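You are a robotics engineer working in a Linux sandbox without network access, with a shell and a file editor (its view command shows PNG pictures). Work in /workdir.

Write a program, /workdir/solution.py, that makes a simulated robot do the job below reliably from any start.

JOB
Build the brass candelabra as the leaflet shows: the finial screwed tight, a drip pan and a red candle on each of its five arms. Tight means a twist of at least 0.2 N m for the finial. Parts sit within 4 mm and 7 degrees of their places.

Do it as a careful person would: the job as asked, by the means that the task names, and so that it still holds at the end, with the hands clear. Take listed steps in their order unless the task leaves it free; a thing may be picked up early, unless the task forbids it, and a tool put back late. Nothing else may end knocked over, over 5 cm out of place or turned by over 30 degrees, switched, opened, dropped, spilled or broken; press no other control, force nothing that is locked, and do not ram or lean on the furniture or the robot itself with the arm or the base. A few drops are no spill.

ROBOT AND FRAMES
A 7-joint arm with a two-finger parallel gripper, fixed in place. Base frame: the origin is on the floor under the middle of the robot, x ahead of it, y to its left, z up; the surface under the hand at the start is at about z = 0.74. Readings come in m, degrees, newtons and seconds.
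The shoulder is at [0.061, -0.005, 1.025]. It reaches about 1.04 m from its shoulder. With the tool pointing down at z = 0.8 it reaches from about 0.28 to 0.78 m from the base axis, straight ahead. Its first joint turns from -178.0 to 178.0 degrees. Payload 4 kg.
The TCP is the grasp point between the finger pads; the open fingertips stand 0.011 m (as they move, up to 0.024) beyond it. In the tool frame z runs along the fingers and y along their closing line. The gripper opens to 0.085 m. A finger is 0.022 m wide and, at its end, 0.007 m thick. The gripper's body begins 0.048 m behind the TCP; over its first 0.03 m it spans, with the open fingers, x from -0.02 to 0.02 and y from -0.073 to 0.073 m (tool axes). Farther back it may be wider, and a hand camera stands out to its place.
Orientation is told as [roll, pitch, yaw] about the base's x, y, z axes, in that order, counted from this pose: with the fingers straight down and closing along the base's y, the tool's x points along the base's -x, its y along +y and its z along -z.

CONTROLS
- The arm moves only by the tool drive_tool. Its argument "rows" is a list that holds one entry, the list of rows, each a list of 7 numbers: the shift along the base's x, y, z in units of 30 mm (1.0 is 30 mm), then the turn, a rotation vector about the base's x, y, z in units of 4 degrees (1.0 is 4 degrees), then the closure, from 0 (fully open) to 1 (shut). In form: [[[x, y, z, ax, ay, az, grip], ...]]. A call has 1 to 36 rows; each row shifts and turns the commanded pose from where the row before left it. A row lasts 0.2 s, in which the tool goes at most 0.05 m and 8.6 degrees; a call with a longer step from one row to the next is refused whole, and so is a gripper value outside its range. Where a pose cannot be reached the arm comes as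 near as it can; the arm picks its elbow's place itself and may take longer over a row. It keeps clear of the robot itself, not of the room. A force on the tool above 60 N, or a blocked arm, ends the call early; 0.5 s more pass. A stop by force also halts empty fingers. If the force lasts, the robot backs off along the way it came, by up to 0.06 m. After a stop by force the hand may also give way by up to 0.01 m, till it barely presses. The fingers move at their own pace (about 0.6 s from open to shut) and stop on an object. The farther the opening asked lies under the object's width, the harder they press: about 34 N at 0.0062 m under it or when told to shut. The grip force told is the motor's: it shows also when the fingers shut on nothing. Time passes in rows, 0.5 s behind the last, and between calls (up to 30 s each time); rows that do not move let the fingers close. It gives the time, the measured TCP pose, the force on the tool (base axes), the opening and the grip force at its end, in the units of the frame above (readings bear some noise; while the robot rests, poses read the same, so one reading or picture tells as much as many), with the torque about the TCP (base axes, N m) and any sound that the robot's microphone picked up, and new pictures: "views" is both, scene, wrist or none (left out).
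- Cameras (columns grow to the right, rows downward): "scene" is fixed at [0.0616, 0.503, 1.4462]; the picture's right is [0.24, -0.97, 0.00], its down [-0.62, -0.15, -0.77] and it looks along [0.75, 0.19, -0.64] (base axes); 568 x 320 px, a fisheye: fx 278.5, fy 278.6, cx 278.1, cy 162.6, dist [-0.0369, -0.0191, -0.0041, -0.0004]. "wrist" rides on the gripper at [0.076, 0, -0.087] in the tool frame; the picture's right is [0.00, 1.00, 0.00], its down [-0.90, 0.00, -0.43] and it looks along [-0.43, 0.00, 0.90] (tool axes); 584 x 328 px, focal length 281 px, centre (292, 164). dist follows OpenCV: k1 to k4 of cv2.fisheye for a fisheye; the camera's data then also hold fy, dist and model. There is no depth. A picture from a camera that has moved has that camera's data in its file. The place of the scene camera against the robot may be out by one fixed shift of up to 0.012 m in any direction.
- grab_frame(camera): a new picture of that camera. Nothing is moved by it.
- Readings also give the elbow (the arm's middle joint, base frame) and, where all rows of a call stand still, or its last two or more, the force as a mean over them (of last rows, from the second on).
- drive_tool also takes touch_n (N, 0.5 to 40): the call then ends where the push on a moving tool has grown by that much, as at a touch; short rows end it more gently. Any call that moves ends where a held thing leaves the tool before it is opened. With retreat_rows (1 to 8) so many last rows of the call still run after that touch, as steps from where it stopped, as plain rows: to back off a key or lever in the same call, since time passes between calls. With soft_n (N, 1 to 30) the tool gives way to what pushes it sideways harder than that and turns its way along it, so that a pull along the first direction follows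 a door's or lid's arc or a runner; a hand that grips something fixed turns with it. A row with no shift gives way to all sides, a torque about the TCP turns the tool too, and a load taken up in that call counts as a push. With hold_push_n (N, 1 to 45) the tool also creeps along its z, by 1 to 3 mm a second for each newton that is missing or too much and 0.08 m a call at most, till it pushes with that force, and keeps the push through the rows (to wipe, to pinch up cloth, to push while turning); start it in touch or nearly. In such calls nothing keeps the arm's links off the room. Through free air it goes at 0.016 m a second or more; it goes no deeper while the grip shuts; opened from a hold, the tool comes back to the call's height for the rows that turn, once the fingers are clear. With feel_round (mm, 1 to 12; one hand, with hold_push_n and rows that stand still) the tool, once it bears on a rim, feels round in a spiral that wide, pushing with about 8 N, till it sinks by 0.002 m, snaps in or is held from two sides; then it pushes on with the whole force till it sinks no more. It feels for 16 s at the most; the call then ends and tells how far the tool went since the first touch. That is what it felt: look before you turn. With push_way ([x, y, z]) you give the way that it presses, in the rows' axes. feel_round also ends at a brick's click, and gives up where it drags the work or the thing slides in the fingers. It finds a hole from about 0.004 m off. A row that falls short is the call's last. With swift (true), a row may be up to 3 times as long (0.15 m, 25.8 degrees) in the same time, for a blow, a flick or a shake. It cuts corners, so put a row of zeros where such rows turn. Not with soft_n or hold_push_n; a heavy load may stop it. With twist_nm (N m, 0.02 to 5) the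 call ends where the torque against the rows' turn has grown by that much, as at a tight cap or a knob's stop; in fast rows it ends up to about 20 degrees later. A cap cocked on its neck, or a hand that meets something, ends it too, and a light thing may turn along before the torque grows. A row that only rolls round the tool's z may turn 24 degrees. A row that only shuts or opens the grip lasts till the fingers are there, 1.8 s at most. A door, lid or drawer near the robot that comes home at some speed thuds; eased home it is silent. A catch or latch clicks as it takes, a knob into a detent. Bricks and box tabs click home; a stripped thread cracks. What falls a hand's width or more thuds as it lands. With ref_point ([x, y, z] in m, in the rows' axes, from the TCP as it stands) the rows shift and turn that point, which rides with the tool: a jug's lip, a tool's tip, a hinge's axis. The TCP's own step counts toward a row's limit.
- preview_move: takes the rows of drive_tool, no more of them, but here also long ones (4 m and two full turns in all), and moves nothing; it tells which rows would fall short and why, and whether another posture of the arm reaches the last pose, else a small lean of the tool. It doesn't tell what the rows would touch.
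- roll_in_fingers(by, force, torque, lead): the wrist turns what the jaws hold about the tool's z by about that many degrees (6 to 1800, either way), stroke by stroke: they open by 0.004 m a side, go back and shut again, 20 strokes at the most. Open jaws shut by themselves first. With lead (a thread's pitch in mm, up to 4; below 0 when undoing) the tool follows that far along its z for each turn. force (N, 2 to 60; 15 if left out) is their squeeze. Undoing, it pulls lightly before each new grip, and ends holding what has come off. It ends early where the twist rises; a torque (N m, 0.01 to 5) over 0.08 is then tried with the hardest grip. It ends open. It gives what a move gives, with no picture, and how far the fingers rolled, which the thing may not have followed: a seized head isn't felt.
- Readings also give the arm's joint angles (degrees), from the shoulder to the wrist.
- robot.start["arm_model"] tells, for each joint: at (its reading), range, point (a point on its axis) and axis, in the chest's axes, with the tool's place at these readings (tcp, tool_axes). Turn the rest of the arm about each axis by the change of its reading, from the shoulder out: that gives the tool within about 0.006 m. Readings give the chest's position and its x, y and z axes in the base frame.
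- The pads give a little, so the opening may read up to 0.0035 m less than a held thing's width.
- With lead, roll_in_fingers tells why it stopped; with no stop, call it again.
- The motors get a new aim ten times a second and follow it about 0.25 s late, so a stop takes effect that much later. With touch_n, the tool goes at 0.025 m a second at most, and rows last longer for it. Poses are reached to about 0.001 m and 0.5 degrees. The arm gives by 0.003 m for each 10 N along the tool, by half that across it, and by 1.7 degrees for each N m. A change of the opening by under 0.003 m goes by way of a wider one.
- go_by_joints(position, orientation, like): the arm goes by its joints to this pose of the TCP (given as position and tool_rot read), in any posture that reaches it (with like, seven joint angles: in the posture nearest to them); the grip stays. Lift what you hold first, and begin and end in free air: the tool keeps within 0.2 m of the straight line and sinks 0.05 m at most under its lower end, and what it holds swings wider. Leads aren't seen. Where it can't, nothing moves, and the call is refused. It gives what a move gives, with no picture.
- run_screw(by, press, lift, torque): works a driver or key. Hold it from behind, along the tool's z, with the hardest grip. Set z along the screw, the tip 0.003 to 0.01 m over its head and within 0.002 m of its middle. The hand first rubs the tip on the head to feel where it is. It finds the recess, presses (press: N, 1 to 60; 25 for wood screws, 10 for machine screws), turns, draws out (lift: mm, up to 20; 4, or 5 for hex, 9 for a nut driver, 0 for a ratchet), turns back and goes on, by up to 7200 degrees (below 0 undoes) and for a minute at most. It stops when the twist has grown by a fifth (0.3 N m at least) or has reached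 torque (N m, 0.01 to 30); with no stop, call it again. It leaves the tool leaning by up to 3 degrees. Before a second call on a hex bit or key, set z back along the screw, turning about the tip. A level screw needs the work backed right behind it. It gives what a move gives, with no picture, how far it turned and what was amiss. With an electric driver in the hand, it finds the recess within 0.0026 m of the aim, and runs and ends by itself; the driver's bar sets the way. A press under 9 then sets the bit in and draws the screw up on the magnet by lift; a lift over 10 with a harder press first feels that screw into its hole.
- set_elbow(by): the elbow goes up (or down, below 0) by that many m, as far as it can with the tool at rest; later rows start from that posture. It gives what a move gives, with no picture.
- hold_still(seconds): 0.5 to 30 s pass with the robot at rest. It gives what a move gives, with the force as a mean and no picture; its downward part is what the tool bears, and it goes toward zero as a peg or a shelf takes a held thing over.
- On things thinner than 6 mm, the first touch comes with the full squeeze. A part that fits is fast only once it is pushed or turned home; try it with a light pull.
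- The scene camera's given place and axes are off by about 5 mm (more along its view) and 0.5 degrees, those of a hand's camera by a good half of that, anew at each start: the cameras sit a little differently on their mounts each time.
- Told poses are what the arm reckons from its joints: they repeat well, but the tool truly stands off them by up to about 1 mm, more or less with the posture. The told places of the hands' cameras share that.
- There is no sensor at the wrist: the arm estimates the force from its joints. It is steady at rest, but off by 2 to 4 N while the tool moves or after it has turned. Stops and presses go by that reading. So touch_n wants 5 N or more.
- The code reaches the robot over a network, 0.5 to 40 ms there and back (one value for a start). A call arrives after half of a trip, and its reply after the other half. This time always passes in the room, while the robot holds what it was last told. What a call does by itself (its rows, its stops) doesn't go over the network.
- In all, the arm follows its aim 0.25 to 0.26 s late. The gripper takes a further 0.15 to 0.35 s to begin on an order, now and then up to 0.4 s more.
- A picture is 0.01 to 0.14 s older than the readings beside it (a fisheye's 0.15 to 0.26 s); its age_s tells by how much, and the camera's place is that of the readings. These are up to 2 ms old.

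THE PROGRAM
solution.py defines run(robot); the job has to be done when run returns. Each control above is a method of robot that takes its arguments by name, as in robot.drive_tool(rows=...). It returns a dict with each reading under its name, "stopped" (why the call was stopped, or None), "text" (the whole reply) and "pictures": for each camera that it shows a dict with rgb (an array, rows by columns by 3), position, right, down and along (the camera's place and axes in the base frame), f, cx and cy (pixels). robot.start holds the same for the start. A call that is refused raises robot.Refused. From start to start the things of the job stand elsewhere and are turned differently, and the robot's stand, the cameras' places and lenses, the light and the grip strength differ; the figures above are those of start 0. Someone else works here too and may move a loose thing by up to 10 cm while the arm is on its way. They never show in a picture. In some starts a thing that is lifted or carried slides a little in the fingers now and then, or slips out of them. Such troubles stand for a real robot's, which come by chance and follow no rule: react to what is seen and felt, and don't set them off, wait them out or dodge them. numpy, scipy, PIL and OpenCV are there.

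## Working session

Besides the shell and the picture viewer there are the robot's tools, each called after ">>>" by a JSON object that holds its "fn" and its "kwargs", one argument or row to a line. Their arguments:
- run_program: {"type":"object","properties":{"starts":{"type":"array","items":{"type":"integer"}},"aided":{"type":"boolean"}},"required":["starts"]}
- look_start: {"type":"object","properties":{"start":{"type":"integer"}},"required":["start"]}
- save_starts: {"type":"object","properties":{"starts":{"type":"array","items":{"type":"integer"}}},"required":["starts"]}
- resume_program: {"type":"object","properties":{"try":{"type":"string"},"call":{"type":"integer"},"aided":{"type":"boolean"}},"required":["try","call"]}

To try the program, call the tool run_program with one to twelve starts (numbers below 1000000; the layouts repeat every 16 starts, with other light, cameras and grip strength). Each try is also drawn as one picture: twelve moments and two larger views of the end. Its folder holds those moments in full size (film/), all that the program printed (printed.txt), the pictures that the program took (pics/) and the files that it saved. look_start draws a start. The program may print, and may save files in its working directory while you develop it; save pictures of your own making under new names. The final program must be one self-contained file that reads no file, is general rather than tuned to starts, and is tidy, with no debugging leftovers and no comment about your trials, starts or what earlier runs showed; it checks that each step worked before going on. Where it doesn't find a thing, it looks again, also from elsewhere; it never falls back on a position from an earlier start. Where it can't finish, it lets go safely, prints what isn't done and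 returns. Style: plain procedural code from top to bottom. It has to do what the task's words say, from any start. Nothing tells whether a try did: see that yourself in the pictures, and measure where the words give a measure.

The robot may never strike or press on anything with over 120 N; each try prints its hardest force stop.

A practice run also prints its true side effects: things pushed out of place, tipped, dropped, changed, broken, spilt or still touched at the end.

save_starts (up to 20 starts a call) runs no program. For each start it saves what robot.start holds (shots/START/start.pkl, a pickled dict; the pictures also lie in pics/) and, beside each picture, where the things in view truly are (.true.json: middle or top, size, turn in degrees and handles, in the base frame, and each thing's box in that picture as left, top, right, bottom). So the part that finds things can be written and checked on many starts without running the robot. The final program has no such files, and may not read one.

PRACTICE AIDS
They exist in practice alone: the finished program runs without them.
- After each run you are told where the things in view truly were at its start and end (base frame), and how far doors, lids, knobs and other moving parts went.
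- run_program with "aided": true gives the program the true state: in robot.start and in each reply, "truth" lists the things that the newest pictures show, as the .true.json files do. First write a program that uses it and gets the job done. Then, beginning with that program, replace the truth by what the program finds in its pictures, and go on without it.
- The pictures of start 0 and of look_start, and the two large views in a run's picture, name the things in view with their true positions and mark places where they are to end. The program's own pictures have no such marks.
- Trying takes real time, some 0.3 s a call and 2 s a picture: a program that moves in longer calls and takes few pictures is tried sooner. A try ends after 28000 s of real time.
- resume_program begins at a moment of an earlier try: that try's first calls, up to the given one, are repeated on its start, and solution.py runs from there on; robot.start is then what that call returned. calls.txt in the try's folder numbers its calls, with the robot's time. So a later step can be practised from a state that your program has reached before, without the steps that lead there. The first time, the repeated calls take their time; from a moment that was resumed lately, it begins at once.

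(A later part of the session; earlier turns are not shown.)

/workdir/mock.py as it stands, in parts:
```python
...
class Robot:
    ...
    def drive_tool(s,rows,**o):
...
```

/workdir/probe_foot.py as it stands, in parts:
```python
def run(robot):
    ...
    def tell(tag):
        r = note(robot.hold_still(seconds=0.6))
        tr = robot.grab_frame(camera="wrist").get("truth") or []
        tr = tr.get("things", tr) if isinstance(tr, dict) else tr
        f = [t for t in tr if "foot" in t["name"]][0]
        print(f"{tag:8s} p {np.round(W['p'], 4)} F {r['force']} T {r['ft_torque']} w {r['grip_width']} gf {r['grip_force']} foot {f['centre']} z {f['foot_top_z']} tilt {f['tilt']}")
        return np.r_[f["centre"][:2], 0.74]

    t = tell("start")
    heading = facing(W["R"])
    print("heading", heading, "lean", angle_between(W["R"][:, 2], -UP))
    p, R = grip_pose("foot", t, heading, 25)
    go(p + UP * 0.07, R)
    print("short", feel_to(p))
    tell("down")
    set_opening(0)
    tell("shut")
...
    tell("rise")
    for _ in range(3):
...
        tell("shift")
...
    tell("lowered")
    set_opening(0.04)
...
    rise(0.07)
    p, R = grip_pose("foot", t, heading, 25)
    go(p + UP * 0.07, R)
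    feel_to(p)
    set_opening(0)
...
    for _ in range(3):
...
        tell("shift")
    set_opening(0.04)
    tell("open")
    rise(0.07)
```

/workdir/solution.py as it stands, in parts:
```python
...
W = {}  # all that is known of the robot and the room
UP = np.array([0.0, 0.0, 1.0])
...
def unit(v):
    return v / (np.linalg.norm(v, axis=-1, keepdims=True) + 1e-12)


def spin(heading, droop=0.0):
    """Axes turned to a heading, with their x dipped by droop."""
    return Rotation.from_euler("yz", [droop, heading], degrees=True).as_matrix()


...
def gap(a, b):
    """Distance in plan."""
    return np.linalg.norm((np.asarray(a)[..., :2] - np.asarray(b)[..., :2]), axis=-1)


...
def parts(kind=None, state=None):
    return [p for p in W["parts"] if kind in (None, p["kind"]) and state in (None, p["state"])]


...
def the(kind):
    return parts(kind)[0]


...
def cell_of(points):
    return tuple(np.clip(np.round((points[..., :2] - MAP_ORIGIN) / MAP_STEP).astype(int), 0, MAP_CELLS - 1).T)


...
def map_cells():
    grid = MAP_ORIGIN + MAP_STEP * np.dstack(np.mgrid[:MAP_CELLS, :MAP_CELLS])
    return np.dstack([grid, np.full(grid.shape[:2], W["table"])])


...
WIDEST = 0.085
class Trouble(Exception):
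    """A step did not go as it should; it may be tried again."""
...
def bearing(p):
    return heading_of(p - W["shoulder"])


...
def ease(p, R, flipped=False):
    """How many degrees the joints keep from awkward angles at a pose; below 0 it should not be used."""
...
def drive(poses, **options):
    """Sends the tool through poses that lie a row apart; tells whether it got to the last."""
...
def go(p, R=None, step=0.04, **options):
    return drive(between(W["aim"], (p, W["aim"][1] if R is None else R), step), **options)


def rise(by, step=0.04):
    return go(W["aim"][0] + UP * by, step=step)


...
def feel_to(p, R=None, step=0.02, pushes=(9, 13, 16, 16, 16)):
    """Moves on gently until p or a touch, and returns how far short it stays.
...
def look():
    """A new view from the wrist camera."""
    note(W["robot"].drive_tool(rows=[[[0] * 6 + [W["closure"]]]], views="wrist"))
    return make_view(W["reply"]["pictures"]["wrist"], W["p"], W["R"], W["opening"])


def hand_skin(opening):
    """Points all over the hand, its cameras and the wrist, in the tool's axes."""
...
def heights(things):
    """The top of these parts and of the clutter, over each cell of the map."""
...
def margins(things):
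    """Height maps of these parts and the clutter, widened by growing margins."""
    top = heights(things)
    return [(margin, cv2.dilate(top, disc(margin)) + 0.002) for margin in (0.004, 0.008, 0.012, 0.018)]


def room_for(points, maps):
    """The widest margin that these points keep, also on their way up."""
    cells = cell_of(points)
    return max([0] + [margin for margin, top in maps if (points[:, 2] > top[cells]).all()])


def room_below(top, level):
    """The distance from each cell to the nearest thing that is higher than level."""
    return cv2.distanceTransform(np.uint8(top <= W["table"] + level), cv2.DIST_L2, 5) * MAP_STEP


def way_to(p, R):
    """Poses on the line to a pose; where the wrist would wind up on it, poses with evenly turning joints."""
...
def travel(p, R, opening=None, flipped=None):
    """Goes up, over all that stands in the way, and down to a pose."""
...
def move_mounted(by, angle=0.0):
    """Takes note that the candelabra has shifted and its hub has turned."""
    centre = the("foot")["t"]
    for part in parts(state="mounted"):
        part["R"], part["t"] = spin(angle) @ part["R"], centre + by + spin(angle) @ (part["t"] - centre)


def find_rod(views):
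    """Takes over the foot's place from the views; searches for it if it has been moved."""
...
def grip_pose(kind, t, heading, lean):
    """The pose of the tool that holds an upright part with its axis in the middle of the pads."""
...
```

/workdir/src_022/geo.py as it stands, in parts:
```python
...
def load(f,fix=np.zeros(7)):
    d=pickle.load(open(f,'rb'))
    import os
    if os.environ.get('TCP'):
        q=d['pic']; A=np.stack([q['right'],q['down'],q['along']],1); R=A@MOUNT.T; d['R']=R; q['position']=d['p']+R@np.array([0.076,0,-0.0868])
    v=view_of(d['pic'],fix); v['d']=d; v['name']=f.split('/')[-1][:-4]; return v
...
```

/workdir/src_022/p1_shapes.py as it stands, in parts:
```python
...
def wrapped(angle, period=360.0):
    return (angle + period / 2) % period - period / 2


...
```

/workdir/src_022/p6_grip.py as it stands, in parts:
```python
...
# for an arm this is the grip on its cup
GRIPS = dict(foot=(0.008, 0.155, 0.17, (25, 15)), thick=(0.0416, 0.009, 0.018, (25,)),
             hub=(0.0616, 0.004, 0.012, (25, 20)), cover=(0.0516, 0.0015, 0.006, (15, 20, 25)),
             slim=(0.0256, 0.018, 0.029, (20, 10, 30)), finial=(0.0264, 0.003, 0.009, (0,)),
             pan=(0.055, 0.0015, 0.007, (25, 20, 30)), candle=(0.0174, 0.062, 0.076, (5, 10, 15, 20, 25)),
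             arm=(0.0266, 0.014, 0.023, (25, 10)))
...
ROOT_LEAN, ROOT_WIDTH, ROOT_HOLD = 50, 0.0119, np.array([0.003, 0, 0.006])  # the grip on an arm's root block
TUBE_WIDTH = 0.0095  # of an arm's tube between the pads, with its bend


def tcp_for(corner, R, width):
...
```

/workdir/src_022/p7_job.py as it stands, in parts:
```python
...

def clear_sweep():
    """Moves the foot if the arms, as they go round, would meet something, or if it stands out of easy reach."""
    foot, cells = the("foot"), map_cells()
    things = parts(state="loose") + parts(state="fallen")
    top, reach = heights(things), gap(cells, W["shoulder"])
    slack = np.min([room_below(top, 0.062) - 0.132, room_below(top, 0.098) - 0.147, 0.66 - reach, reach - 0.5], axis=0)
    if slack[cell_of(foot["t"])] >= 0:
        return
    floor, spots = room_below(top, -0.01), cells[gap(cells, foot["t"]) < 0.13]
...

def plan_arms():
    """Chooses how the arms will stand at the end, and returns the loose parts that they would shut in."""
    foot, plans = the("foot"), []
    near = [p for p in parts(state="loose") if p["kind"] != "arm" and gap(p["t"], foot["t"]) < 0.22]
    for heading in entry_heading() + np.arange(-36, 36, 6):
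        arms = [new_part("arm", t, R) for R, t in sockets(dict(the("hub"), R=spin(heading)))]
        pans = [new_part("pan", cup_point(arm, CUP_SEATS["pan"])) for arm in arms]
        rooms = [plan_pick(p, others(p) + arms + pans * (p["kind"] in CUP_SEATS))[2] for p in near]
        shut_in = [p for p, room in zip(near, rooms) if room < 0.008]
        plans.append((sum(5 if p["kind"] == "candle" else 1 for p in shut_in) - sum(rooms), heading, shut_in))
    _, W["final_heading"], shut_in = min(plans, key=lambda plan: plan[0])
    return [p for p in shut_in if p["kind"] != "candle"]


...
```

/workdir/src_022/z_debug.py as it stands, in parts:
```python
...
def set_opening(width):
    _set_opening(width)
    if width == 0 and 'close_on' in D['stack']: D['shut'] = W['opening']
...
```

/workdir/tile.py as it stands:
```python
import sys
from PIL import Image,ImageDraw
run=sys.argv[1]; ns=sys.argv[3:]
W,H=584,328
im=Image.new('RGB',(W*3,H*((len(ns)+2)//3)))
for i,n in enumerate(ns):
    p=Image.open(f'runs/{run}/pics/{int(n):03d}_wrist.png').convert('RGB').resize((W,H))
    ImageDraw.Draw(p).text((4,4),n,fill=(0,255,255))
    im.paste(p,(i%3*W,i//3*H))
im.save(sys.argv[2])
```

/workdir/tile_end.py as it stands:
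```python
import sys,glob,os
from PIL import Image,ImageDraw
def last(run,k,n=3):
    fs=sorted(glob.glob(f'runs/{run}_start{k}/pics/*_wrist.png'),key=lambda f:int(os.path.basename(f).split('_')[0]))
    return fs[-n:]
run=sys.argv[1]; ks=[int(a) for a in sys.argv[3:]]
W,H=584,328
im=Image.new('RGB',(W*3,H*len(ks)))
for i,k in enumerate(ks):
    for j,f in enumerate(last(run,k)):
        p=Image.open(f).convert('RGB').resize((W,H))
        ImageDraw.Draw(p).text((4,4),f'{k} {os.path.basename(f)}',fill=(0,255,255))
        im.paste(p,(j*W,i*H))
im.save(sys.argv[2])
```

```bash
cd /workdir && cmp solution.py final_022.py && echo "final in place"; python - <<'E'
s=open('probe_foot.py').read()
a=s.index('    for _ in range(3):\n        rise(0.004')
s=s[:a]+'''    side = W["R"][:, 1] * [1, 1, 0]
    side = unit(side) * np.sign(side[0])
    rise(0.010, 0.004)
    tell("rise")
    for _ in range(3):
        go(W["aim"][0] + side * 0.012, step=0.004)
        tell("shift")
    feel_to(W["p"] - UP * 0.006, pushes=(6,))
    tell("lowered")
    set_opening(0.04)
    t = tell("open")
    rise(0.07)
    p, R = grip_pose("foot", t, heading, 25)
    go(p + UP * 0.07, R)
    feel_to(p)
    set_opening(0)
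    tell("no lift")
    for _ in range(3):
        go(W["aim"][0] - side * 0.008, step=0.004)
        tell("shift")
    set_opening(0.04)
    tell("open")
    rise(0.07)
'''
open('probe_foot.py','w').write(s)
E
cat final_022.py probe_foot.py > solution.py; cat src/z_debug.py | head -140
```

```text
final in place

# ---- development wrappers
import pickle, time, functools, traceback, os
np.set_printoptions(precision=1, suppress=True, linewidth=200)
LOG = open('log.txt', 'w'); D = dict(n=0, depth=0, t0=time.time(), stack=[], picks={}, drop=None)
TN = dict(foot='foot', thick='thick', hub='socket hub', cover='cover', slim='slim', finial='finial', pan='pan', candle='dinner candle', arm='candelabra arm')
CENTRE = dict(foot=(0,0,.097), thick=(0,0,.0275), hub=(0,0,.011), cover=(0,0,.0055), slim=(0,0,.0225), finial=(0,0,.021), pan=(0,0,.0053), candle=(0,0,.055), arm=(.0575,0,-.006))
def log(*a):
    print(f"{W['reply']['time_s']:6.1f}" if 'reply' in W else '', ' ' * D['depth'], *a, file=LOG, flush=True)
def vs_truth(p):
    c = p['t'] + p['R'] @ CENTRE[p['kind']]
    T = [t for t in D.get('truth') or [] if TN[p['kind']] in t['name']]
    if not T: return 'no truth'
    t = min(T, key=lambda t: np.linalg.norm(c - t['centre']))
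    return f"err {(c - t['centre']) * 1000} tilt {angle_between(p['R'][:, 2], UP):.1f}/{t['tilt']} yaw {heading_of(p['R'][:, 0]):.1f}/{t['yaw']}"
def brief(x):
    if isinstance(x, dict): return x.get('kind', 'view')
    if isinstance(x, np.ndarray): return str(x * 1000) if x.ndim == 1 else f'h{facing(x):.0f}/l{angle_between(x[:, 2], -UP):.0f}' if x.shape == (3, 3) else 'cloud'
    if isinstance(x, (list, tuple)): return '[' + ','.join(brief(y) for y in x[:6]) + ']'
    return f'{x:.4g}' if isinstance(x, float) else str(x)
def traced(name, after=None, enter=True):
    f = globals()[name]
    def g(*a, **k):
        if enter: log('>', name, *[brief(x) for x in a])
        D['depth'] += 1; D['stack'].append(name)
        try: r = f(*a, **k)
        except Trouble as e:
            if not getattr(e, 'told', 0): log('!!', name, e, 'w', W['opening'], 'shut', D.get('shut'))
            e.told = 1; raise
        finally: D['depth'] -= 1; D['stack'].pop()
        if after: log('<', name, after(r, *a))
        return r
    globals()[name] = g
_note = note
def note(r):
    if r is not W.get('reply'):
        D['calls'] = D.get('calls', 0) + 1
        extra = [l for l in r['text'].split('\n') if any(w in l for w in ('heard', 'stopped', 'went since', 'rolled', 'short'))]
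        W['reply'] = r
        if extra: log('   #', D['calls'] - 1, ' | '.join(extra)[:200], 'F', r['force'], 'w', r['grip_width'])
    return _note(r)
_look = look
def look():
    v = _look(); D['n'] += 1; D['truth'] = W['reply'].get('truth'); name = f"{D['n']:03d}_{'_'.join(D['stack'][-2:])}"
    slim = lambda p: {k: x for k, x in p.items() if k != 'views'}
    keep = {k: x for k, x in W.items() if k not in ('robot', 'parts', 'skins', 'reply', 'clutter', 'bare', 'p', 'R', 'opening')}
    import zlib
    pickle.dump(dict(pic=W['reply']['pictures']['wrist'], p=W['p'], R=W['R'], w=W['opening'], truth=D['truth'], parts=[slim(p) for p in parts()], W=keep, call=D['calls'] - 1,
                     maps=zlib.compress(pickle.dumps((W['clutter'], W['bare'])))), open(name + '.pkl', 'wb'))
    log('look', name, 'call', D['calls'] - 1, 'q', np.array(W['reply']['joint angles']).round().astype(int)); return v
err = lambda p: f"miss {(W['p'] - p) * 1000} F {W['reply']['force']}"
for n in ('pick', 'pick_arm', 'put_down', 'stack', 'screw_on', 'plug_in', 'onto_cup', 'clear_sweep', 'regain', 'unwind', 'flip_wrist', 'level_arm', 'pick_oddly', 'turn_hub',
          'plug_in_by_cup', 'press_home', 'fetch_fallen_arm', 'look_round', 'leave'): traced(n)
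traced('survey', lambda r: f"fix {W['fix'][:3] * 1000} {np.degrees(W['fix'][3:]) * 10} table {W['table']:.4f} missing {missing()} fallen {brief(parts(state='fallen'))}")
traced('study_candelabra', lambda r: ' '.join(f"{a.get('share', 0):.2f} {vs_truth(a)};" for a in parts('arm', 'mounted')))
traced('check_work', lambda r: r)
traced('plan_arms', lambda r: f"{W['final_heading']:.0f} {brief(r)}", False)
traced('travel', None); traced('show', None, False)
traced('inspect', lambda r, *a: f"{r} " + (f"{W['parts'][-1]['kind']} {W['parts'][-1]['state']} {W['parts'][-1]['t'] * 1000} {vs_truth(W['parts'][-1])}" if r else ''))
traced('find_tumbled', lambda r, *a: f"{r['kind']} merit {r['merit']:.2f} {vs_truth(r)}", False)
traced('plan_odd_grip', lambda r, *a: r and ' '.join(f'{k} {brief(x)}' for k, x in r.items()), False)
traced('plan_push', lambda r, *a: brief(r), False)
traced('plan_socket', lambda r, *a: brief(r), False)
traced('free_place', lambda r, *a: brief(r), False)
traced('confirm', lambda r, p, *a: f"{p['share']:.2f} {vs_truth(p)}", False)
_set_opening = set_opening
def set_opening(width):
    _set_opening(width)
    if width == 0 and 'close_on' in D['stack']: D['shut'] = W['opening']
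traced('close_on', lambda r, p, q, *a: f"w {W['opening']} {err(q)}", False)
traced('study_hold', lambda r, p, v: f"{p['share']:.2f} {vs_truth(p)} hold {p['hold'][1] * 1000} w {W['opening']}" + (f" sag {sag_of(p):.0f}" if p['kind'] == 'arm' else ''), False)
traced('find_rod', lambda r, v: f"{the('foot')['t'] * 1000} {agreement(the('foot'), v[0]):.2f} {vs_truth(the('foot'))}", False)
traced('find_hub', lambda r, v: f"{the('hub')['share']:.2f} off rod {(the('hub')['t'] - the('foot')['t']) * 1000} {vs_truth(the('hub'))}", False)
traced('find_cup', lambda r, a, v: f"{a['share']:.2f} cup {cup_point(a, CUP_RIM) * 1000} {vs_truth(a)}", False)
traced('see_peg', lambda r, a, h: f"depth {r[2] * 1000:.1f} share {a['share']:.2f} {vs_truth(a)}", False)
traced('sits', lambda r, p, vs, give: f"{r} {p['kind']} {[round(float(agreement(p, v)), 2) for v in vs]} {vs_truth(p)}", False)
traced('verify', None, False)
_lift_elbow = lift_elbow
def lift_elbow(h):
    q = W['reply']['joint angles']; r = W['reply']; _lift_elbow(h)
    if W['reply'] is not r: log('elbow', np.round(q), '->', np.round(W['reply']['joint angles']), W['reply']['text'][:80].replace('\n', ' '))
traced('roll', lambda r, *a: f"{r[0][:60]} turns {r[1]:.2f} z {W['p'][2] * 1000:.1f}", False)
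traced('enter', lambda r, p, *a: f"{r} {err(p)}", False)
traced('settle', lambda r, p, *a: err(p), False)
traced('feel_to', lambda r, p, *a: err(p), False)
traced('by_joints', lambda r, p, R, like: f"{r} like {like} now {np.round(W['reply']['joint angles'])}", False)
_pose_at = pose_at
def pose_at(q):
    if D['stack'][-1:] == ['travel'] and D.get('jw') != D['calls']: D['jw'] = D['calls']; log('JOINT WAY')
    return _pose_at(q)
_watch = watch
def watch(view):
    gone = [(p['kind'], p['t']) for p in parts() if p['state'] in ('loose', 'fallen') and is_gone(p, view)]
    if gone: log('GONE', gone)
    _watch(view)
# staged drops, to practise the recovery: (kind, which pick of that kind, rows after the grip)
STAGED = {(0.4475, 0.2473): [('arm', 2, 8), ('arm', 5, 11)], (0.4475, 0.308): [('arm', 2, 9), ('arm', 5, 16)], (0.4364, 0.1445): [('arm', 1, 10), ('arm', 4, 9)], (0.4643, 0.2818): [('arm', 1, 11), ('arm', 5, 14)], (0.4167, 0.1941): [('arm', 1, 12), ('arm', 3, 14)], (0.1189, 0.4247): [('arm', 1, 13), ('arm', 4, 12)], (0.4379, 0.1404): [('arm', 2, 14), ('arm', 3, 12)], (0.4884, 0.2387): [('arm', 2, 15), ('arm', 5, 10)], (0.2787, 0.366): [('arm', 1, 16), ('arm', 5, 15)], (0.2466, 0.3848): [('arm', 1, 12), ('arm', 3, 8)], (0.1846, 0.4208): [('arm', 1, 10), ('arm', 4, 13)], (0.5233, 0.1639): [('arm', 2, 14), ('arm', 3, 10)]}
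_close_on = close_on
def close_on(part, *a):
    _close_on(part, *a); D['drop'] = None
    if part['kind'] == 'arm' and 'pick_arm' not in D['stack']: return
    D['picks'][part['kind']] = n = D['picks'].get(part['kind'], 0) + 1
    D['drop'] = next((rows for kind, k, rows in D['plan'] if kind == part['kind'] and k == n), None)
_drive = drive
def drive(poses, **options):
    if D['drop'] is not None and parts(state='held'):
        if len(poses) < D['drop']:
            D['drop'] -= len(poses)
        else:
            k, D['drop'] = D['drop'], None
            _drive(poses[:max(k, 1)], **options); log('STAGED DROP', W['p'] * 1000)
            W['robot'].drive_tool(rows=[[[0] * 6 + [max(0, 1 - (W['opening'] + 0.012) / WIDEST)]] * 3 + [[0] * 6 + [1]] * 4]); D['calls'] += 1
            note(W['robot'].hold_still(seconds=0.5))
    return _drive(poses, **options)
_run = run
RESUME, UNTIL, PLAN = None, None, []
def resumed(robot):
    import glob, zlib
    d = pickle.load(open(glob.glob(f'/workdir/runs/{RESUME}*.pkl')[0], 'rb'))
    W.update(stuck=False, final_heading=d['W'].get('final heading', 0)); W.update(d['W'], robot=robot, parts=[dict(p, views=[]) for p in d['parts']], skins={})
    W['clutter'], W['bare'] = pickle.loads(zlib.decompress(d['maps']))
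    W['stale'] |= bool(missing()); note(robot.start); W['aim'] = W['p'], W['R']
    all(mount_all(kind) for kind in ORDER)
_mount_all = mount_all
def mount_all(kind):
    return _mount_all(kind) and kind != UNTIL
if RESUME: _run = resumed
def run(robot):
    D['plan'] = PLAN or STAGED.get(tuple(robot.start['position'][:2]), [])
    log('cwd', os.getcwd(), D['plan'])
    try: _run(robot)
    except Exception:
        log(traceback.format_exc()); print(traceback.format_exc()[-200:])
    log('end; real', round(time.time() - D['t0']), 'cpu', round(time.process_time()), 'MB', __import__('resource').getrusage(0).ru_maxrss // 1024)
    print('mounted', len(parts(state='mounted')), 'tight', W['tight'], 'time', W['reply']['time_s'])
```

>>> {"fn": "resume_program", "kwargs": {
  "try": "024_start44",
  "call": 60,
  "aided": true
}}

```text
start 44: the program ran to its end; ended at 167 s after 57 calls; force stops 0; side effects: none; picture: runs/026_start44/film.png
truly, at the start (base frame, m): candelabra foot middle [0.33, 0.555, 0.837], turned -37.0 degrees; thick baluster middle [0.139, 0.552, 0.767], turned -60.0 degrees; five socket hub middle [0.165, 0.435, 0.751], turned -15.0 degrees; hub cover middle [0.275, 0.333, 0.745], turned -60.0 degrees; slim baluster middle [0.346, 0.369, 0.762], turned -17.0 degrees; drip pan middle [0.45, 0.395, 0.745], turned -35.0 degrees; dinner candle middle [0.533, 0.463, 0.803], turned -48.0 degrees; candelabra arm middle [0.1, 0.782, 0.791], turned 47.0 degrees; drip pan middle [0.494, 0.323, 0.745], turned -51.0 degrees; dinner candle middle [0.565, 0.428, 0.803], turned -48.0 degrees; candelabra arm middle [0.134, 0.749, 0.791], turned 47.0 degrees; drip pan middle [0.595, 0.265, 0.745], turned -42.0 degrees; dinner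 candle middle [0.597, 0.394, 0.803], turned -48.0 degrees; candelabra arm middle [0.168, 0.717, 0.791], turned 47.0 degrees; drip pan middle [0.386, 0.302, 0.745], turned -24.0 degrees; dinner candle middle [0.628, 0.359, 0.803], turned -48.0 degrees
truly, at the end (base frame, m): candelabra foot middle [0.345, 0.615, 0.837], turned -54.0 degrees; thick baluster middle [0.139, 0.552, 0.767], turned -60.0 degrees; five socket hub middle [0.165, 0.435, 0.751], turned -15.0 degrees; hub cover middle [0.275, 0.333, 0.745], turned -60.0 degrees; slim baluster middle [0.346, 0.369, 0.762], turned -17.0 degrees; candelabra arm middle [0.065, 0.814, 0.791], turned 47.0 degrees; drip pan middle [0.45, 0.395, 0.745], turned -35.0 degrees; dinner candle middle [0.533, 0.463, 0.803], turned -48.0 degrees; candelabra arm middle [0.1, 0.782, 0.791], turned 47.0 degrees; drip pan middle [0.494, 0.323, 0.745], turned -51.0 degrees; dinner candle middle [0.565, 0.428, 0.803], turned -48.0 degrees; candelabra arm middle [0.134, 0.749, 0.791], turned 47.0 degrees; drip pan middle [0.595, 0.265, 0.745], turned -42.0 degrees; dinner candle middle [0.597, 0.394, 0.803], turned -48.0 degrees; candelabra arm middle [0.168, 0.717, 0.791], turned 47.0 degrees; drip pan middle [0.386, 0.302, 0.745], turned -24.0 degrees
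start    p [0.3205 0.5742 0.9786] F [0.0, 1.3, 1.6] T [-0.3, 0.06, -0.18] w 0.0396 gf 0.1 foot [0.312, 0.617, 0.837] z [0.74, 0.934] tilt 0
heading 89.25742203544786 lean 25.20018545023158
short 0.00032863444995643757
down     p [0.3118 0.6112 0.9228] F [-0.5, 0.9, 0.6] T [-0.19, -0.08, 0.01] w 0.0396 gf 0.2 foot [0.312, 0.617, 0.837] z [0.74, 0.934] tilt 0
shut     p [0.3116 0.6112 0.9228] F [-0.9, 0.3, 0.3] T [-0.11, -0.01, 0.02] w 0.0081 gf 19.7 foot [0.312, 0.617, 0.837] z [0.74, 0.934] tilt 0
rise     p [0.3117 0.6115 0.9266] F [0.8, -1.3, -13.7] T [0.03, -0.07, -0.01] w 0.0081 gf 20.3 foot [0.312, 0.617, 0.837] z [0.74, 0.934] tilt 0
shift    p [0.3215 0.6119 0.9279] F [-3.6, 0.7, -11.6] T [-0.18, -0.14, -0.1] w 0.0081 gf 20.0 foot [0.321, 0.617, 0.838] z [0.74, 0.936] tilt 1
shift    p [0.3354 0.6104 0.9288] F [-1.6, 1.0, -14.5] T [-0.02, -0.06, -0.05] w 0.0081 gf 19.5 foot [0.335, 0.616, 0.838] z [0.74, 0.935] tilt 1
shift    p [0.3474 0.6102 0.9297] F [-2.3, 0.2, -13.7] T [-0.09, -0.05, -0.07] w 0.0081 gf 20.0 foot [0.347, 0.616, 0.838] z [0.74, 0.936] tilt 1
lowered  p [0.346  0.6106 0.9294] F [-2.8, 0.1, -8.1] T [-0.13, 0.02, 0.1] w 0.0081 gf 19.3 foot [0.346, 0.616, 0.837] z [0.74, 0.935] tilt 0
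open     p [0.346  0.6104 0.9294] F [0.9, 0.3, 1.8] T [-0.25, 0.17, 0.12] w 0.0396 gf 0.1 foot [0.345, 0.616, 0.837] z [0.74, 0.934] tilt 0
no lift  p [0.3456 0.6099 0.9213] F [-2.0, 0.1, -0.1] T [0.07, -0.26, -0.06] w 0.0081 gf 19.1 foot [0.345, 0.616, 0.837] z [0.74, 0.934] tilt 0
shift    p [0.3445 0.6098 0.9214] F [5.2, 2.0, -0.7] T [0.19, -0.34, -0.1] w 0.0081 gf 20.0 foot [0.345, 0.616, 0.837] z [0.74, 0.934] tilt 0
shift    p [0.339  0.6089 0.9234] F [7.1, 0.6, -0.7] T [0.23, -0.71, -0.18] w 0.0081 gf 19.6 foot [0.342, 0.616, 0.839] z [0.739, 0.939] tilt 2
shift    p [0.3339 0.6085 0.9251] F [9.3, -0.2, 1.5] T [0.19, -0.88, -0.09] w 0.0085 gf 19.8 foot [0.339, 0.615, 0.841] z [0.738, 0.943] tilt 3
open     p [0.3387 0.6075 0.9235] F [-2.0, -1.0, -0.9] T [0.25, -0.28, -0.09] w 0.0396 gf 0.0 foot [0.345, 0.615, 0.837] z [0.74, 0.934] tilt 0
```

```bash
cd /workdir && cp final_022.py solution.py
```

```text
(no output)
```

```bash
cd /workdir && python - <<'E'
s=open('src/p7_job.py').read()
a=s.index('def clear_sweep():'); b=s.index('def plan_arms():')
new='''def plan_shift(foot):
    """If the arms, as they go round, would meet something, or the foot stands out of easy reach: the heading and
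    lean of a grip on its rod, and a shift that mends it. Else None.

    A weak grip bears only some of the foot's weight, and the foot tips unless it is drawn along the closing line.
    """
    things, cells, t = parts(state="loose") + parts(state="fallen"), map_cells(), foot["t"]
    top, reach = heights(things), gap(cells, W["shoulder"])
    slack = np.min([room_below(top, 0.062) - 0.132, room_below(top, 0.098) - 0.147, 0.66 - reach, reach - 0.5], axis=0)
    if slack[cell_of(t)] >= 0:
        return None
    floor, maps, cloud, best, plan = room_below(top, -0.01), margins(things), hand_skin(0.04), -np.inf, None
    for lean, turn in itertools.product(GRIPS["foot"][3], sorted(range(-120, 121, 6), key=abs)):
        heading = bearing(t) + turn
        p, R = grip_pose("foot", t, heading, lean)
        shifts = np.outer(np.arange(-0.128, 0.13, 0.004), R[:, 1])
        way = np.min([floor[cell_of(t + shifts * s)] for s in (0.4, 0.7, 1)], axis=0)
        score = np.minimum(slack[cell_of(t + shifts)], 0.008) + 3 * np.minimum(way - 0.075, 0)
        score -= 0.1 * gap(shifts, (0, 0))
        by, before = shifts[score.argmax()], spin(heading) @ BEFORE_ROD
        if score.max() > best + 0.0005 and all(ease(q, R) > 0 and room_for(cloud @ R.T + q, maps)
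                                               for q in (p, p + by, p + before, p + by + before)):
            best, plan = score.max(), (heading, lean, by)
    return plan if plan and gap(plan[2], (0, 0)) > 0.005 else None


def clear_sweep():
    """Shifts the foot, in a few legs if need be, until it stands where the arms go round freely."""
    foot = the("foot")
    for _ in range(3):
        plan = plan_shift(foot)
        if not plan:
            return
        heading, lean, by = plan
        p, R = grip_pose("foot", foot["t"], heading, lean)
        before = spin(heading) @ BEFORE_ROD
        travel(p + before, R, 0.04, False)
        find_rod([look()])
        if W["stale"]:
            raise Trouble("the foot has been moved")
        p, R = grip_pose("foot", foot["t"], heading, lean)
        go(p + UP * 0.07)
        feel_to(p)
        set_opening(0)
        rise(0.011, 0.004)
        go(W["aim"][0] + by + UP * 0.002, step=0.004)
        rise(-0.013, 0.003)
        set_opening(0.04)
        move_mounted(by)
        go(p + by + UP * 0.07)
        go(p + by + before)
        find_rod([look()])
        W["stale"] = False


'''
s=s[:a]+new+s[b:]
open('src/p7_job.py','w').write(s)
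s=open('src/p6_grip.py').read()
s=s.replace("foot=(0.008, 0.155, 0.17, (25, 15))","foot=(0.008, 0.155, 0.17, (25, 15, 35))")
s=s.replace("TUBE_WIDTH = 0.0095  # of an arm's tube between the pads, with its bend\n","TUBE_WIDTH = 0.0095  # of an arm's tube between the pads, with its bend\nBEFORE_ROD = np.array([-0.06, 0, 0.07])  # from the grip on the rod to where the hand looks at the foot\n")
open('src/p6_grip.py','w').write(s)
E
sh mk.sh final; python lint.py; cp solution.py cand.py; cp final_022.py solution.py; cat t22.py | head -60; ls runs/021_start1/*.pkl | head -14; ls -d runs/020_* runs/021_*
```

```text
2246 solution.py
unused ['run']
shadow plan_odd_grip {'carried'}
shadowed call leave {'set_down'}
['aim', 'bare', 'calibrated', 'closure', 'clutter', 'dropped', 'final_heading', 'fix', 'flipped', 'holders', 'lens', 'mount', 'opening', 'p', 'parts', 'reply', 'robot', 'shoulder', 'sight', 'skins', 'stale', 'stuck', 'table', 'tight', 'tone']
long [] 2247
import mock,sys
from mock import *
for seed in range(int(sys.argv[1]),int(sys.argv[2])):
    L=trial(STARTS[seed%12],seed,**eval('dict('+sys.argv[3]+')')); sys.stdout.write(f'== {seed}: '+' | '.join(L)[-700:]+'\n'); sys.stdout.flush()
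runs/021_start1/001_survey.pkl
runs/021_start1/002_survey.pkl
runs/021_start1/003_survey.pkl
runs/021_start1/004_survey.pkl
runs/021_start1/005_survey.pkl
runs/021_start1/006_survey.pkl
runs/021_start1/007_survey.pkl
runs/021_start1/008_pick_confirm.pkl
runs/021_start1/009_stack_show.pkl
runs/021_start1/010_stack_verify.pkl
runs/021_start1/011_pick_confirm.pkl
runs/021_start1/012_stack_show.pkl
runs/021_start1/013_stack_verify.pkl
runs/021_start1/014_pick_confirm.pkl
runs/020_start0
runs/020_start1
runs/020_start10
runs/020_start12
runs/020_start13
runs/020_start14
runs/020_start2
runs/020_start3
runs/020_start4
runs/020_start5
runs/020_start7
runs/020_start8
runs/021_start1
runs/021_start14
runs/021_start2
runs/021_start3
runs/021_start4
runs/021_start8
```

```bash
cd /workdir && cat > t30.py <<'E'
import glob,pickle,zlib,importlib.util,sys,time
import numpy as np
spec=importlib.util.spec_from_file_location('s','cand.py'); S=importlib.util.module_from_spec(spec); spec.loader.exec_module(S)
W=S.W
tot=[]
for run in sorted(glob.glob('runs/020_start*')):
    f=sorted(glob.glob(run+'/*pick_confirm.pkl'))[0]
    d=pickle.load(open(f,'rb'))
    W.update(d['W'],parts=[dict(p,views=[]) for p in d['parts']],skins={}); W['clutter'],W['bare']=pickle.loads(zlib.decompress(d['maps']))
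    foot=S.the('foot'); foot['state']='mounted'; t0=foot['t'].copy()
    W['clutter'][S.gap(S.map_cells(),t0)<0.075]=0
    things=S.parts(state='loose'); top=S.heights(things); reach=S.gap(S.map_cells(),W['shoulder'])
    slack=np.min([S.room_below(top,0.062)-0.132,S.room_below(top,0.098)-0.147,0.66-reach,reach-0.5],axis=0); floor=S.room_below(top,-0.01)
    res=[]
    for r in (0.05,0.1):
        for a in range(0,360,30):
            foot['t']=t0+S.spin(a)[:,0]*r
            if floor[S.cell_of(foot['t'])]<0.068: continue
            s0=slack[S.cell_of(foot['t'])]; legs=[]
            for _ in range(3):
                t1=time.time(); plan=S.plan_shift(foot); dt=time.time()-t1
                if not plan: break
                legs.append(f"{S.wrapped(plan[0]-S.bearing(foot['t'])):.0f}/{plan[1]}/{1000*np.linalg.norm(plan[2]):.0f}"); foot['t']=foot['t']+plan[2]
            s1=slack[S.cell_of(foot['t'])]; tot.append((s0,s1,len(legs)))
            if s1<0 or len(legs)>1: res.append(f"({r},{a}) {1000*s0:.0f}->{1000*s1:.0f} {legs}")
    print(run,'start slack %.0f'%(1000*slack[S.cell_of(t0)]),res,flush=True)
tot=np.array(tot); print(len(tot),'need',(tot[:,0]<0).sum(),'left',(tot[:,1]<0).sum(),'worst',tot[:,1].min(),np.bincount(tot[:,2].astype(int)))
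E
time python t30.py
```

```text
runs/020_start0 start slack 7 []
runs/020_start1 start slack 9 []
runs/020_start10 start slack 11 []
runs/020_start12 start slack 30 []
runs/020_start13 start slack 44 []
runs/020_start14 start slack 23 []
runs/020_start2 start slack 14 []
runs/020_start3 start slack 24 []
runs/020_start4 start slack 1 []
runs/020_start5 start slack 21 []
runs/020_start7 start slack 8 []
runs/020_start8 start slack 18 []
142 need 91 left 0 worst 0.001538008451461792 [51 91]
real	0m9.800s
user	0m9.776s
sys	0m0.204s
```

>>> {"fn": "save_starts", "kwargs": {
  "starts": [44]
}}

```text
shots/44: start.pkl, pics/000_scene.true.json, pics/000_wrist.true.json
```

```bash
cd /workdir && python - <<'E'
import pickle
d=pickle.load(open('shots/44/start.pkl','rb'))
am={k:v for k,v in d['arm_model'].items() if k=='point'}
tail=f'''

_run0 = run
def run(robot):
    robot.start.setdefault("arm_model", {am!r})
    _run0(robot)
'''
open('solution.py','w').write(open('cand.py').read()+tail)
print(tail)
E
grep -n "^2[6-9] " runs/024_start44/calls.txt; ls runs/024_start44/pics/028*
```

```text
_run0 = run
def run(robot):
    robot.start.setdefault("arm_model", {'point': [[0.06, 0.0, -0.1284], [0.0645, -0.003, 0.0], [0.1024, 0.0422, 0.202], [0.1298, 0.0943, 0.4041], [0.2346, 0.2693, 0.3609], [0.2905, 0.3566, 0.3389], [0.2901, 0.3566, 0.1714]]})
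    _run0(robot)

26:26 53.2 s drive_tool
27:27 54.8 s drive_tool
28:28 55.6 s drive_tool
29:29 56.3 s drive_tool
runs/024_start44/pics/028_wrist.json
runs/024_start44/pics/028_wrist.png
```

>>> {"fn": "resume_program", "kwargs": {
  "try": "024_start44",
  "call": 28
}}

```text
start 44: the program crashed; ended at 56 s after 0 calls; force stops 0; side effects: none; picture: runs/028_start44/film.png
truly, at the start (base frame, m): candelabra foot middle [0.33, 0.555, 0.837], turned -37.0 degrees; thick baluster middle [0.139, 0.552, 0.767], turned -60.0 degrees; five socket hub middle [0.165, 0.435, 0.751], turned -15.0 degrees; hub cover middle [0.275, 0.333, 0.745], turned -60.0 degrees; slim baluster middle [0.346, 0.369, 0.762], turned -17.0 degrees; drip pan middle [0.45, 0.395, 0.745], turned -35.0 degrees; dinner candle middle [0.533, 0.463, 0.803], turned -48.0 degrees; candelabra arm middle [0.1, 0.782, 0.791], turned 47.0 degrees; drip pan middle [0.494, 0.323, 0.745], turned -51.0 degrees; dinner candle middle [0.565, 0.428, 0.803], turned -48.0 degrees; candelabra arm middle [0.134, 0.749, 0.791], turned 47.0 degrees; drip pan middle [0.595, 0.265, 0.745], turned -42.0 degrees; dinner candle middle [0.597, 0.394, 0.803], turned -48.0 degrees; candelabra arm middle [0.168, 0.717, 0.791], turned 47.0 degrees; drip pan middle [0.386, 0.302, 0.745], turned -24.0 degrees; dinner candle middle [0.628, 0.359, 0.803], turned -48.0 degrees
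truly, at the end (base frame, m): candelabra foot middle [0.293, 0.615, 0.837], turned -38.0 degrees; thick baluster middle [0.139, 0.552, 0.767], turned -60.0 degrees; five socket hub middle [0.165, 0.435, 0.751], turned -15.0 degrees; hub cover middle [0.275, 0.333, 0.745], turned -60.0 degrees; slim baluster middle [0.346, 0.369, 0.762], turned -17.0 degrees; drip pan middle [0.45, 0.395, 0.745], turned -35.0 degrees; dinner candle middle [0.533, 0.463, 0.803], turned -48.0 degrees; candelabra arm middle [0.1, 0.782, 0.791], turned 47.0 degrees; drip pan middle [0.494, 0.323, 0.745], turned -51.0 degrees; dinner candle middle [0.565, 0.428, 0.803], turned -48.0 degrees; candelabra arm middle [0.134, 0.749, 0.791], turned 47.0 degrees; drip pan middle [0.595, 0.265, 0.745], turned -42.0 degrees; dinner candle middle [0.597, 0.394, 0.803], turned -48.0 degrees; candelabra arm middle [0.168, 0.717, 0.791], turned 47.0 degrees; drip pan middle [0.386, 0.302, 0.745], turned -24.0 degrees; dinner candle middle [0.628, 0.359, 0.803], turned -48.0 degrees
Traceback (most recent call last):
  File "solution.py", line 2252, in run
    _run0(robot)
    ~~~~~^^^^^^^
  File "solution.py", line 2227, in run
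    picture = robot.start["pictures"]["wrist"]
              ~~~~~~~~~~~~~~~~~~~~~~~^^^^^^^^^
KeyError: 'wrist'
```

```bash
cd /workdir && cp final_022.py solution.py
```

```text
(no output)
```

```bash
cd /workdir && python - <<'E'
import pickle
d=pickle.load(open('shots/44/start.pkl','rb'))
am={k:v for k,v in d['arm_model'].items() if k=='point'}
tail=f'''

_run0 = run
def run(robot):
    robot.start.update(robot.drive_tool(rows=[[[0] * 7]], views="wrist"))
    robot.start["arm_model"] = {am!r}
    _run0(robot)
'''
open('tail44.py','w').write(tail)
open('solution.py','w').write(open('cand.py').read()+tail)
E
```

```text
(no output)
```

>>> {"fn": "resume_program", "kwargs": {
  "try": "024_start44",
  "call": 28
}}

```text
start 44: the program ran to its end; ended at 1071 s after 526 calls; force stops 0; side effects: none; picture: runs/029_start44/film.png
truly, at the start (base frame, m): candelabra foot middle [0.33, 0.555, 0.837], turned -37.0 degrees; thick baluster middle [0.139, 0.552, 0.767], turned -60.0 degrees; five socket hub middle [0.165, 0.435, 0.751], turned -15.0 degrees; hub cover middle [0.275, 0.333, 0.745], turned -60.0 degrees; slim baluster middle [0.346, 0.369, 0.762], turned -17.0 degrees; drip pan middle [0.45, 0.395, 0.745], turned -35.0 degrees; dinner candle middle [0.533, 0.463, 0.803], turned -48.0 degrees; candelabra arm middle [0.1, 0.782, 0.791], turned 47.0 degrees; drip pan middle [0.494, 0.323, 0.745], turned -51.0 degrees; dinner candle middle [0.565, 0.428, 0.803], turned -48.0 degrees; candelabra arm middle [0.134, 0.749, 0.791], turned 47.0 degrees; drip pan middle [0.595, 0.265, 0.745], turned -42.0 degrees; dinner candle middle [0.597, 0.394, 0.803], turned -48.0 degrees; candelabra arm middle [0.168, 0.717, 0.791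], turned 47.0 degrees; drip pan middle [0.386, 0.302, 0.745], turned -24.0 degrees; dinner candle middle [0.628, 0.359, 0.803], turned -48.0 degrees
truly, at the end (base frame, m): candelabra foot middle [0.323, 0.597, 0.837], turned -42.0 degrees; thick baluster middle [0.322, 0.597, 0.803], turned -2.0 degrees; five socket hub middle [0.322, 0.597, 0.842], turned -12.0 degrees; hub cover middle [0.322, 0.596, 0.87], turned -161.0 degrees; slim baluster middle [0.323, 0.597, 0.898], turned -93.0 degrees; candelabra arm middle [0.251, 0.565, 0.847], turned -156.0 degrees; drip pan middle [0.384, 0.703, 0.864], turned -109.0 degrees; dinner candle middle [0.384, 0.703, 0.92], turned 43.0 degrees; candelabra arm middle [0.398, 0.58, 0.847], turned -12.0 degrees; drip pan middle [0.442, 0.57, 0.864], turned -70.0 degrees; dinner candle middle [0.239, 0.688, 0.92], turned 47.0 degrees; candelabra arm middle [0.361, 0.664, 0.847], turned 60.0 degrees; drip pan middle [0.334, 0.474, 0.864], turned 74.0 degrees; dinner candle middle [0.442, 0.571, 0.92], turned 32.0 degrees; candelabra arm middle [0.33, 0.519, 0.846], turned -84.0 degrees; drip pan middle [0.239, 0.688, 0.864], turned -48.0 degrees
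The candelabra is built.
```

```bash
cd /workdir && cp final_022.py solution.py
```

```text
(no output)
```

```bash
cd /workdir && cmp solution.py final_022.py && echo "022 in place"; cat src/p[0-9]*.py | cmp - cand.py && echo "cand = src"; python tile_end.py 029 end_e.png 44; grep roll_in runs/029_start44/calls.txt
```

```text
022 in place
cand = src
323 590.4 s roll_in_fingers
324 649.8 s roll_in_fingers
325 708.6 s roll_in_fingers
326 738.6 s roll_in_fingers
```

View /workdir/end_e.png

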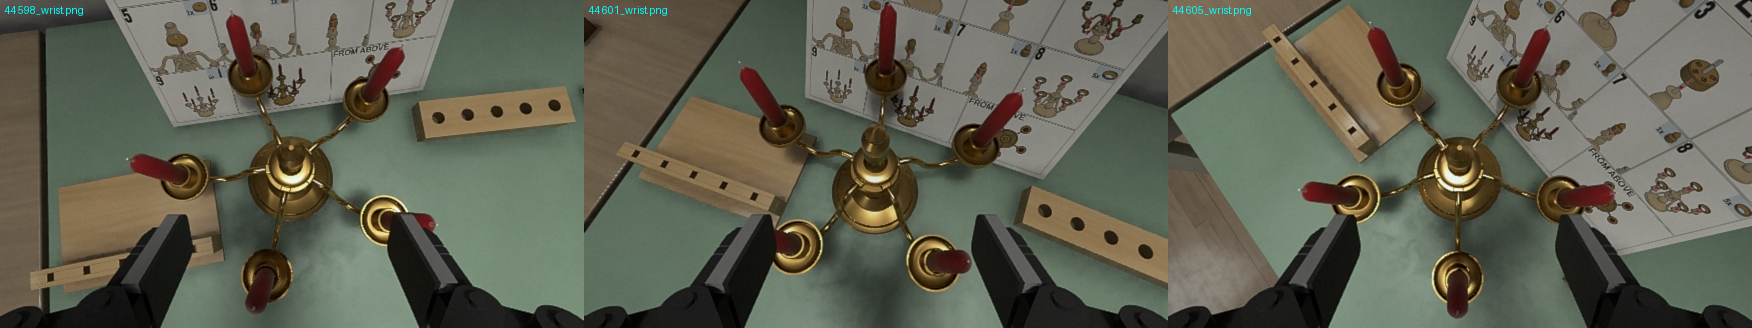

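```bash
cd /workdir && ls runs/029_start44/pics | grep png | head -22 | tr '\n' ' '; echo; sed -n 28,150p runs/029_start44/calls.txt | grep -v drive_tool | tr '\n' ';'; python tile.py 029_start44 t44.png $(ls runs/029_start44/pics | grep wrist.png | sed -n 9,17p | cut -d_ -f1 | sed 's/^0*//')
```

```text
037_wrist.png 041_wrist.png 045_wrist.png 049_wrist.png 053_wrist.png 056_wrist.png 060_wrist.png 065_wrist.png 069_wrist.png 086_wrist.png 090_wrist.png 098_wrist.png 107_wrist.png 112_wrist.png 120_wrist.png 128_wrist.png 136_wrist.png 145_wrist.png 165_wrist.png 168_wrist.png 177_wrist.png 191_wrist.png 
50 83.4 s set_elbow;60 110.2 s hold_still;62 114.1 s hold_still;64 116.7 s hold_still;67 121.5 s hold_still;88 160.1 s set_elbow;107 196.7 s go_by_joints;
```

View /workdir/t44.png

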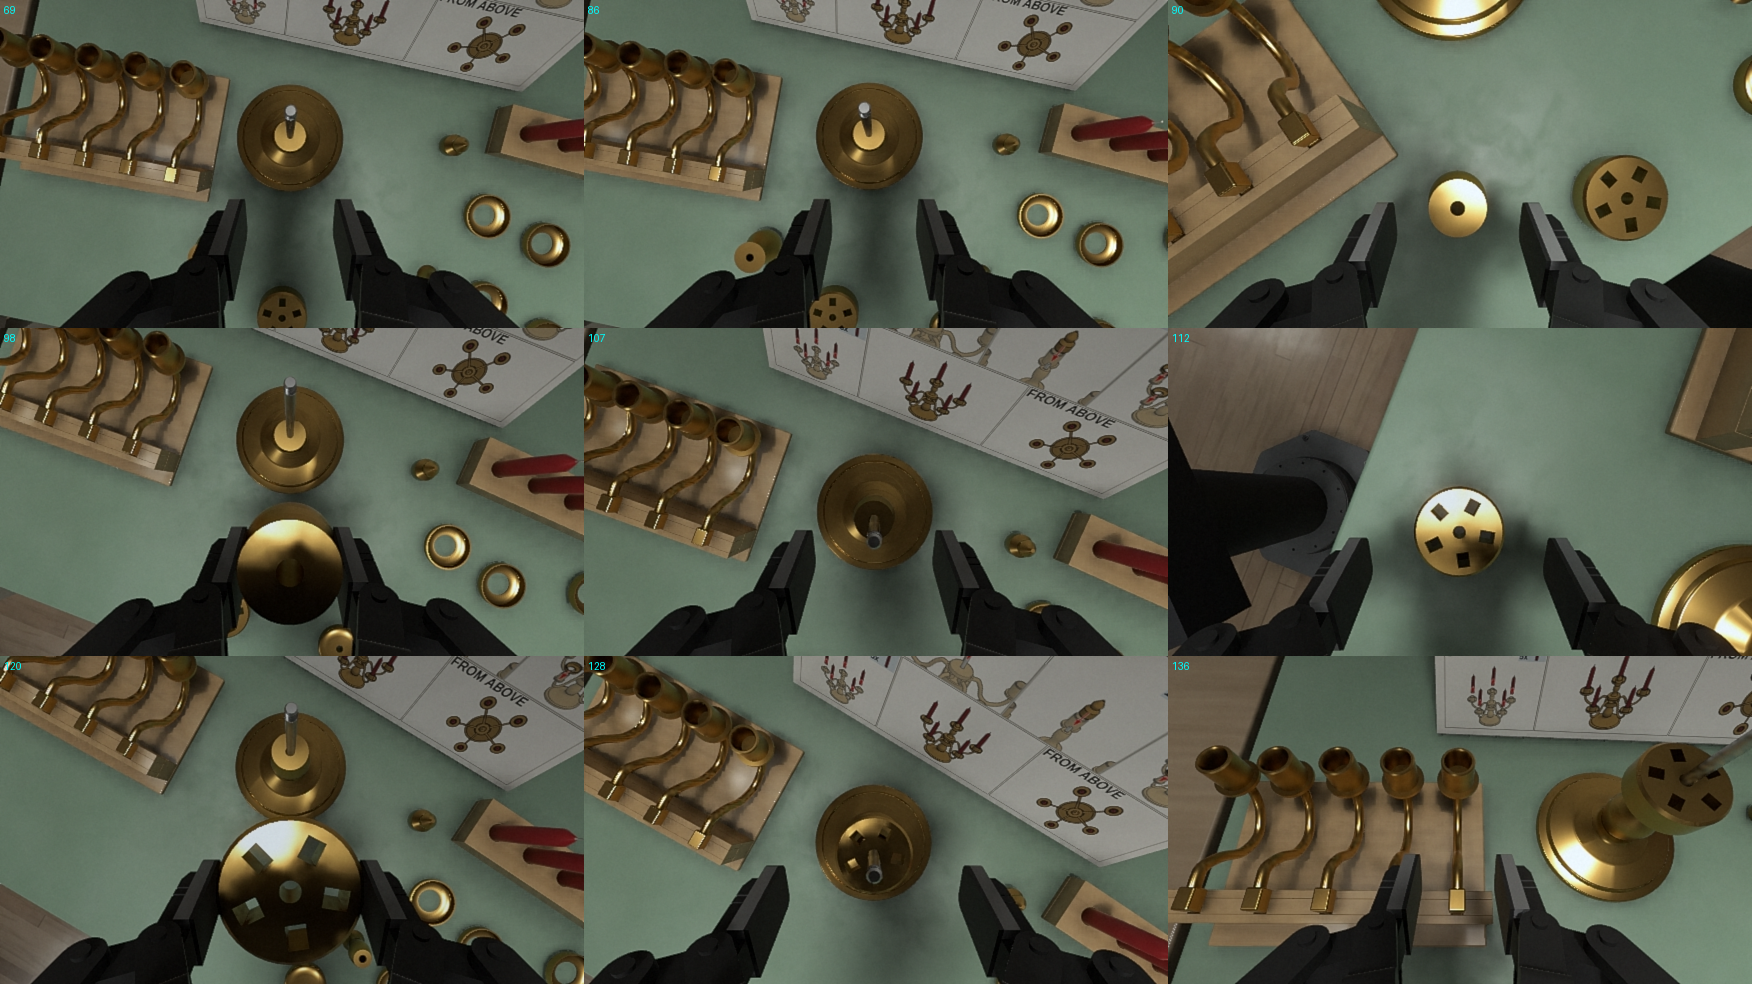

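```bash
cd /workdir && sed -n 98,108p runs/029_start44/calls.txt | tr '\n' ';'; python - <<'E'
s=open('probe_foot.py').read()
a=s.index('    t = tell("start")')
s=s[:a]+'''    W["shoulder"] = np.array([0.06, 0, 1.025])
    W["closure"] = 1 - W["opening"] / WIDEST
    go(np.r_[W["p"][:2], 1.04])
    t = np.array([0.3225, 0.597, 0.74])
    for turn, sign in ((-90, 1), (0, 1)):
        heading = bearing(t) + turn
        p, R = grip_pose("foot", t, heading, 25)
        W["closure"] = 1 - 0.04 / WIDEST
        drive(way_to(p + UP * 0.09, R)[1:])
        t = tell("over")
        p, R = grip_pose("foot", t, heading, 25)
        by = R[:, 1] * 0.04
        by *= np.sign(by @ (0.3, -1, 0))
        go(p + UP * 0.07, R)
        feel_to(p)
        set_opening(0)
        rise(0.011, 0.004)
        tell("rise")
        go(W["aim"][0] + by + UP * 0.002, step=0.004)
        tell("shift")
        rise(-0.013, 0.003)
        tell("lowered")
        set_opening(0.04)
        print("asked", np.round(t + by, 3))
        t = tell("open")
        rise(0.09)
'''
open('probe_foot.py','w').write(s)
E
cat cand.py probe_foot.py > solution.py
```

```text
98 174.3 s drive_tool;99 175.5 s drive_tool;100 176.8 s drive_tool;101 181.2 s drive_tool;102 182.7 s drive_tool;103 183.8 s drive_tool;104 184.5 s drive_tool;105 187.7 s drive_tool;106 188.4 s drive_tool;107 196.7 s go_by_joints;108 199.1 s drive_tool;
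```

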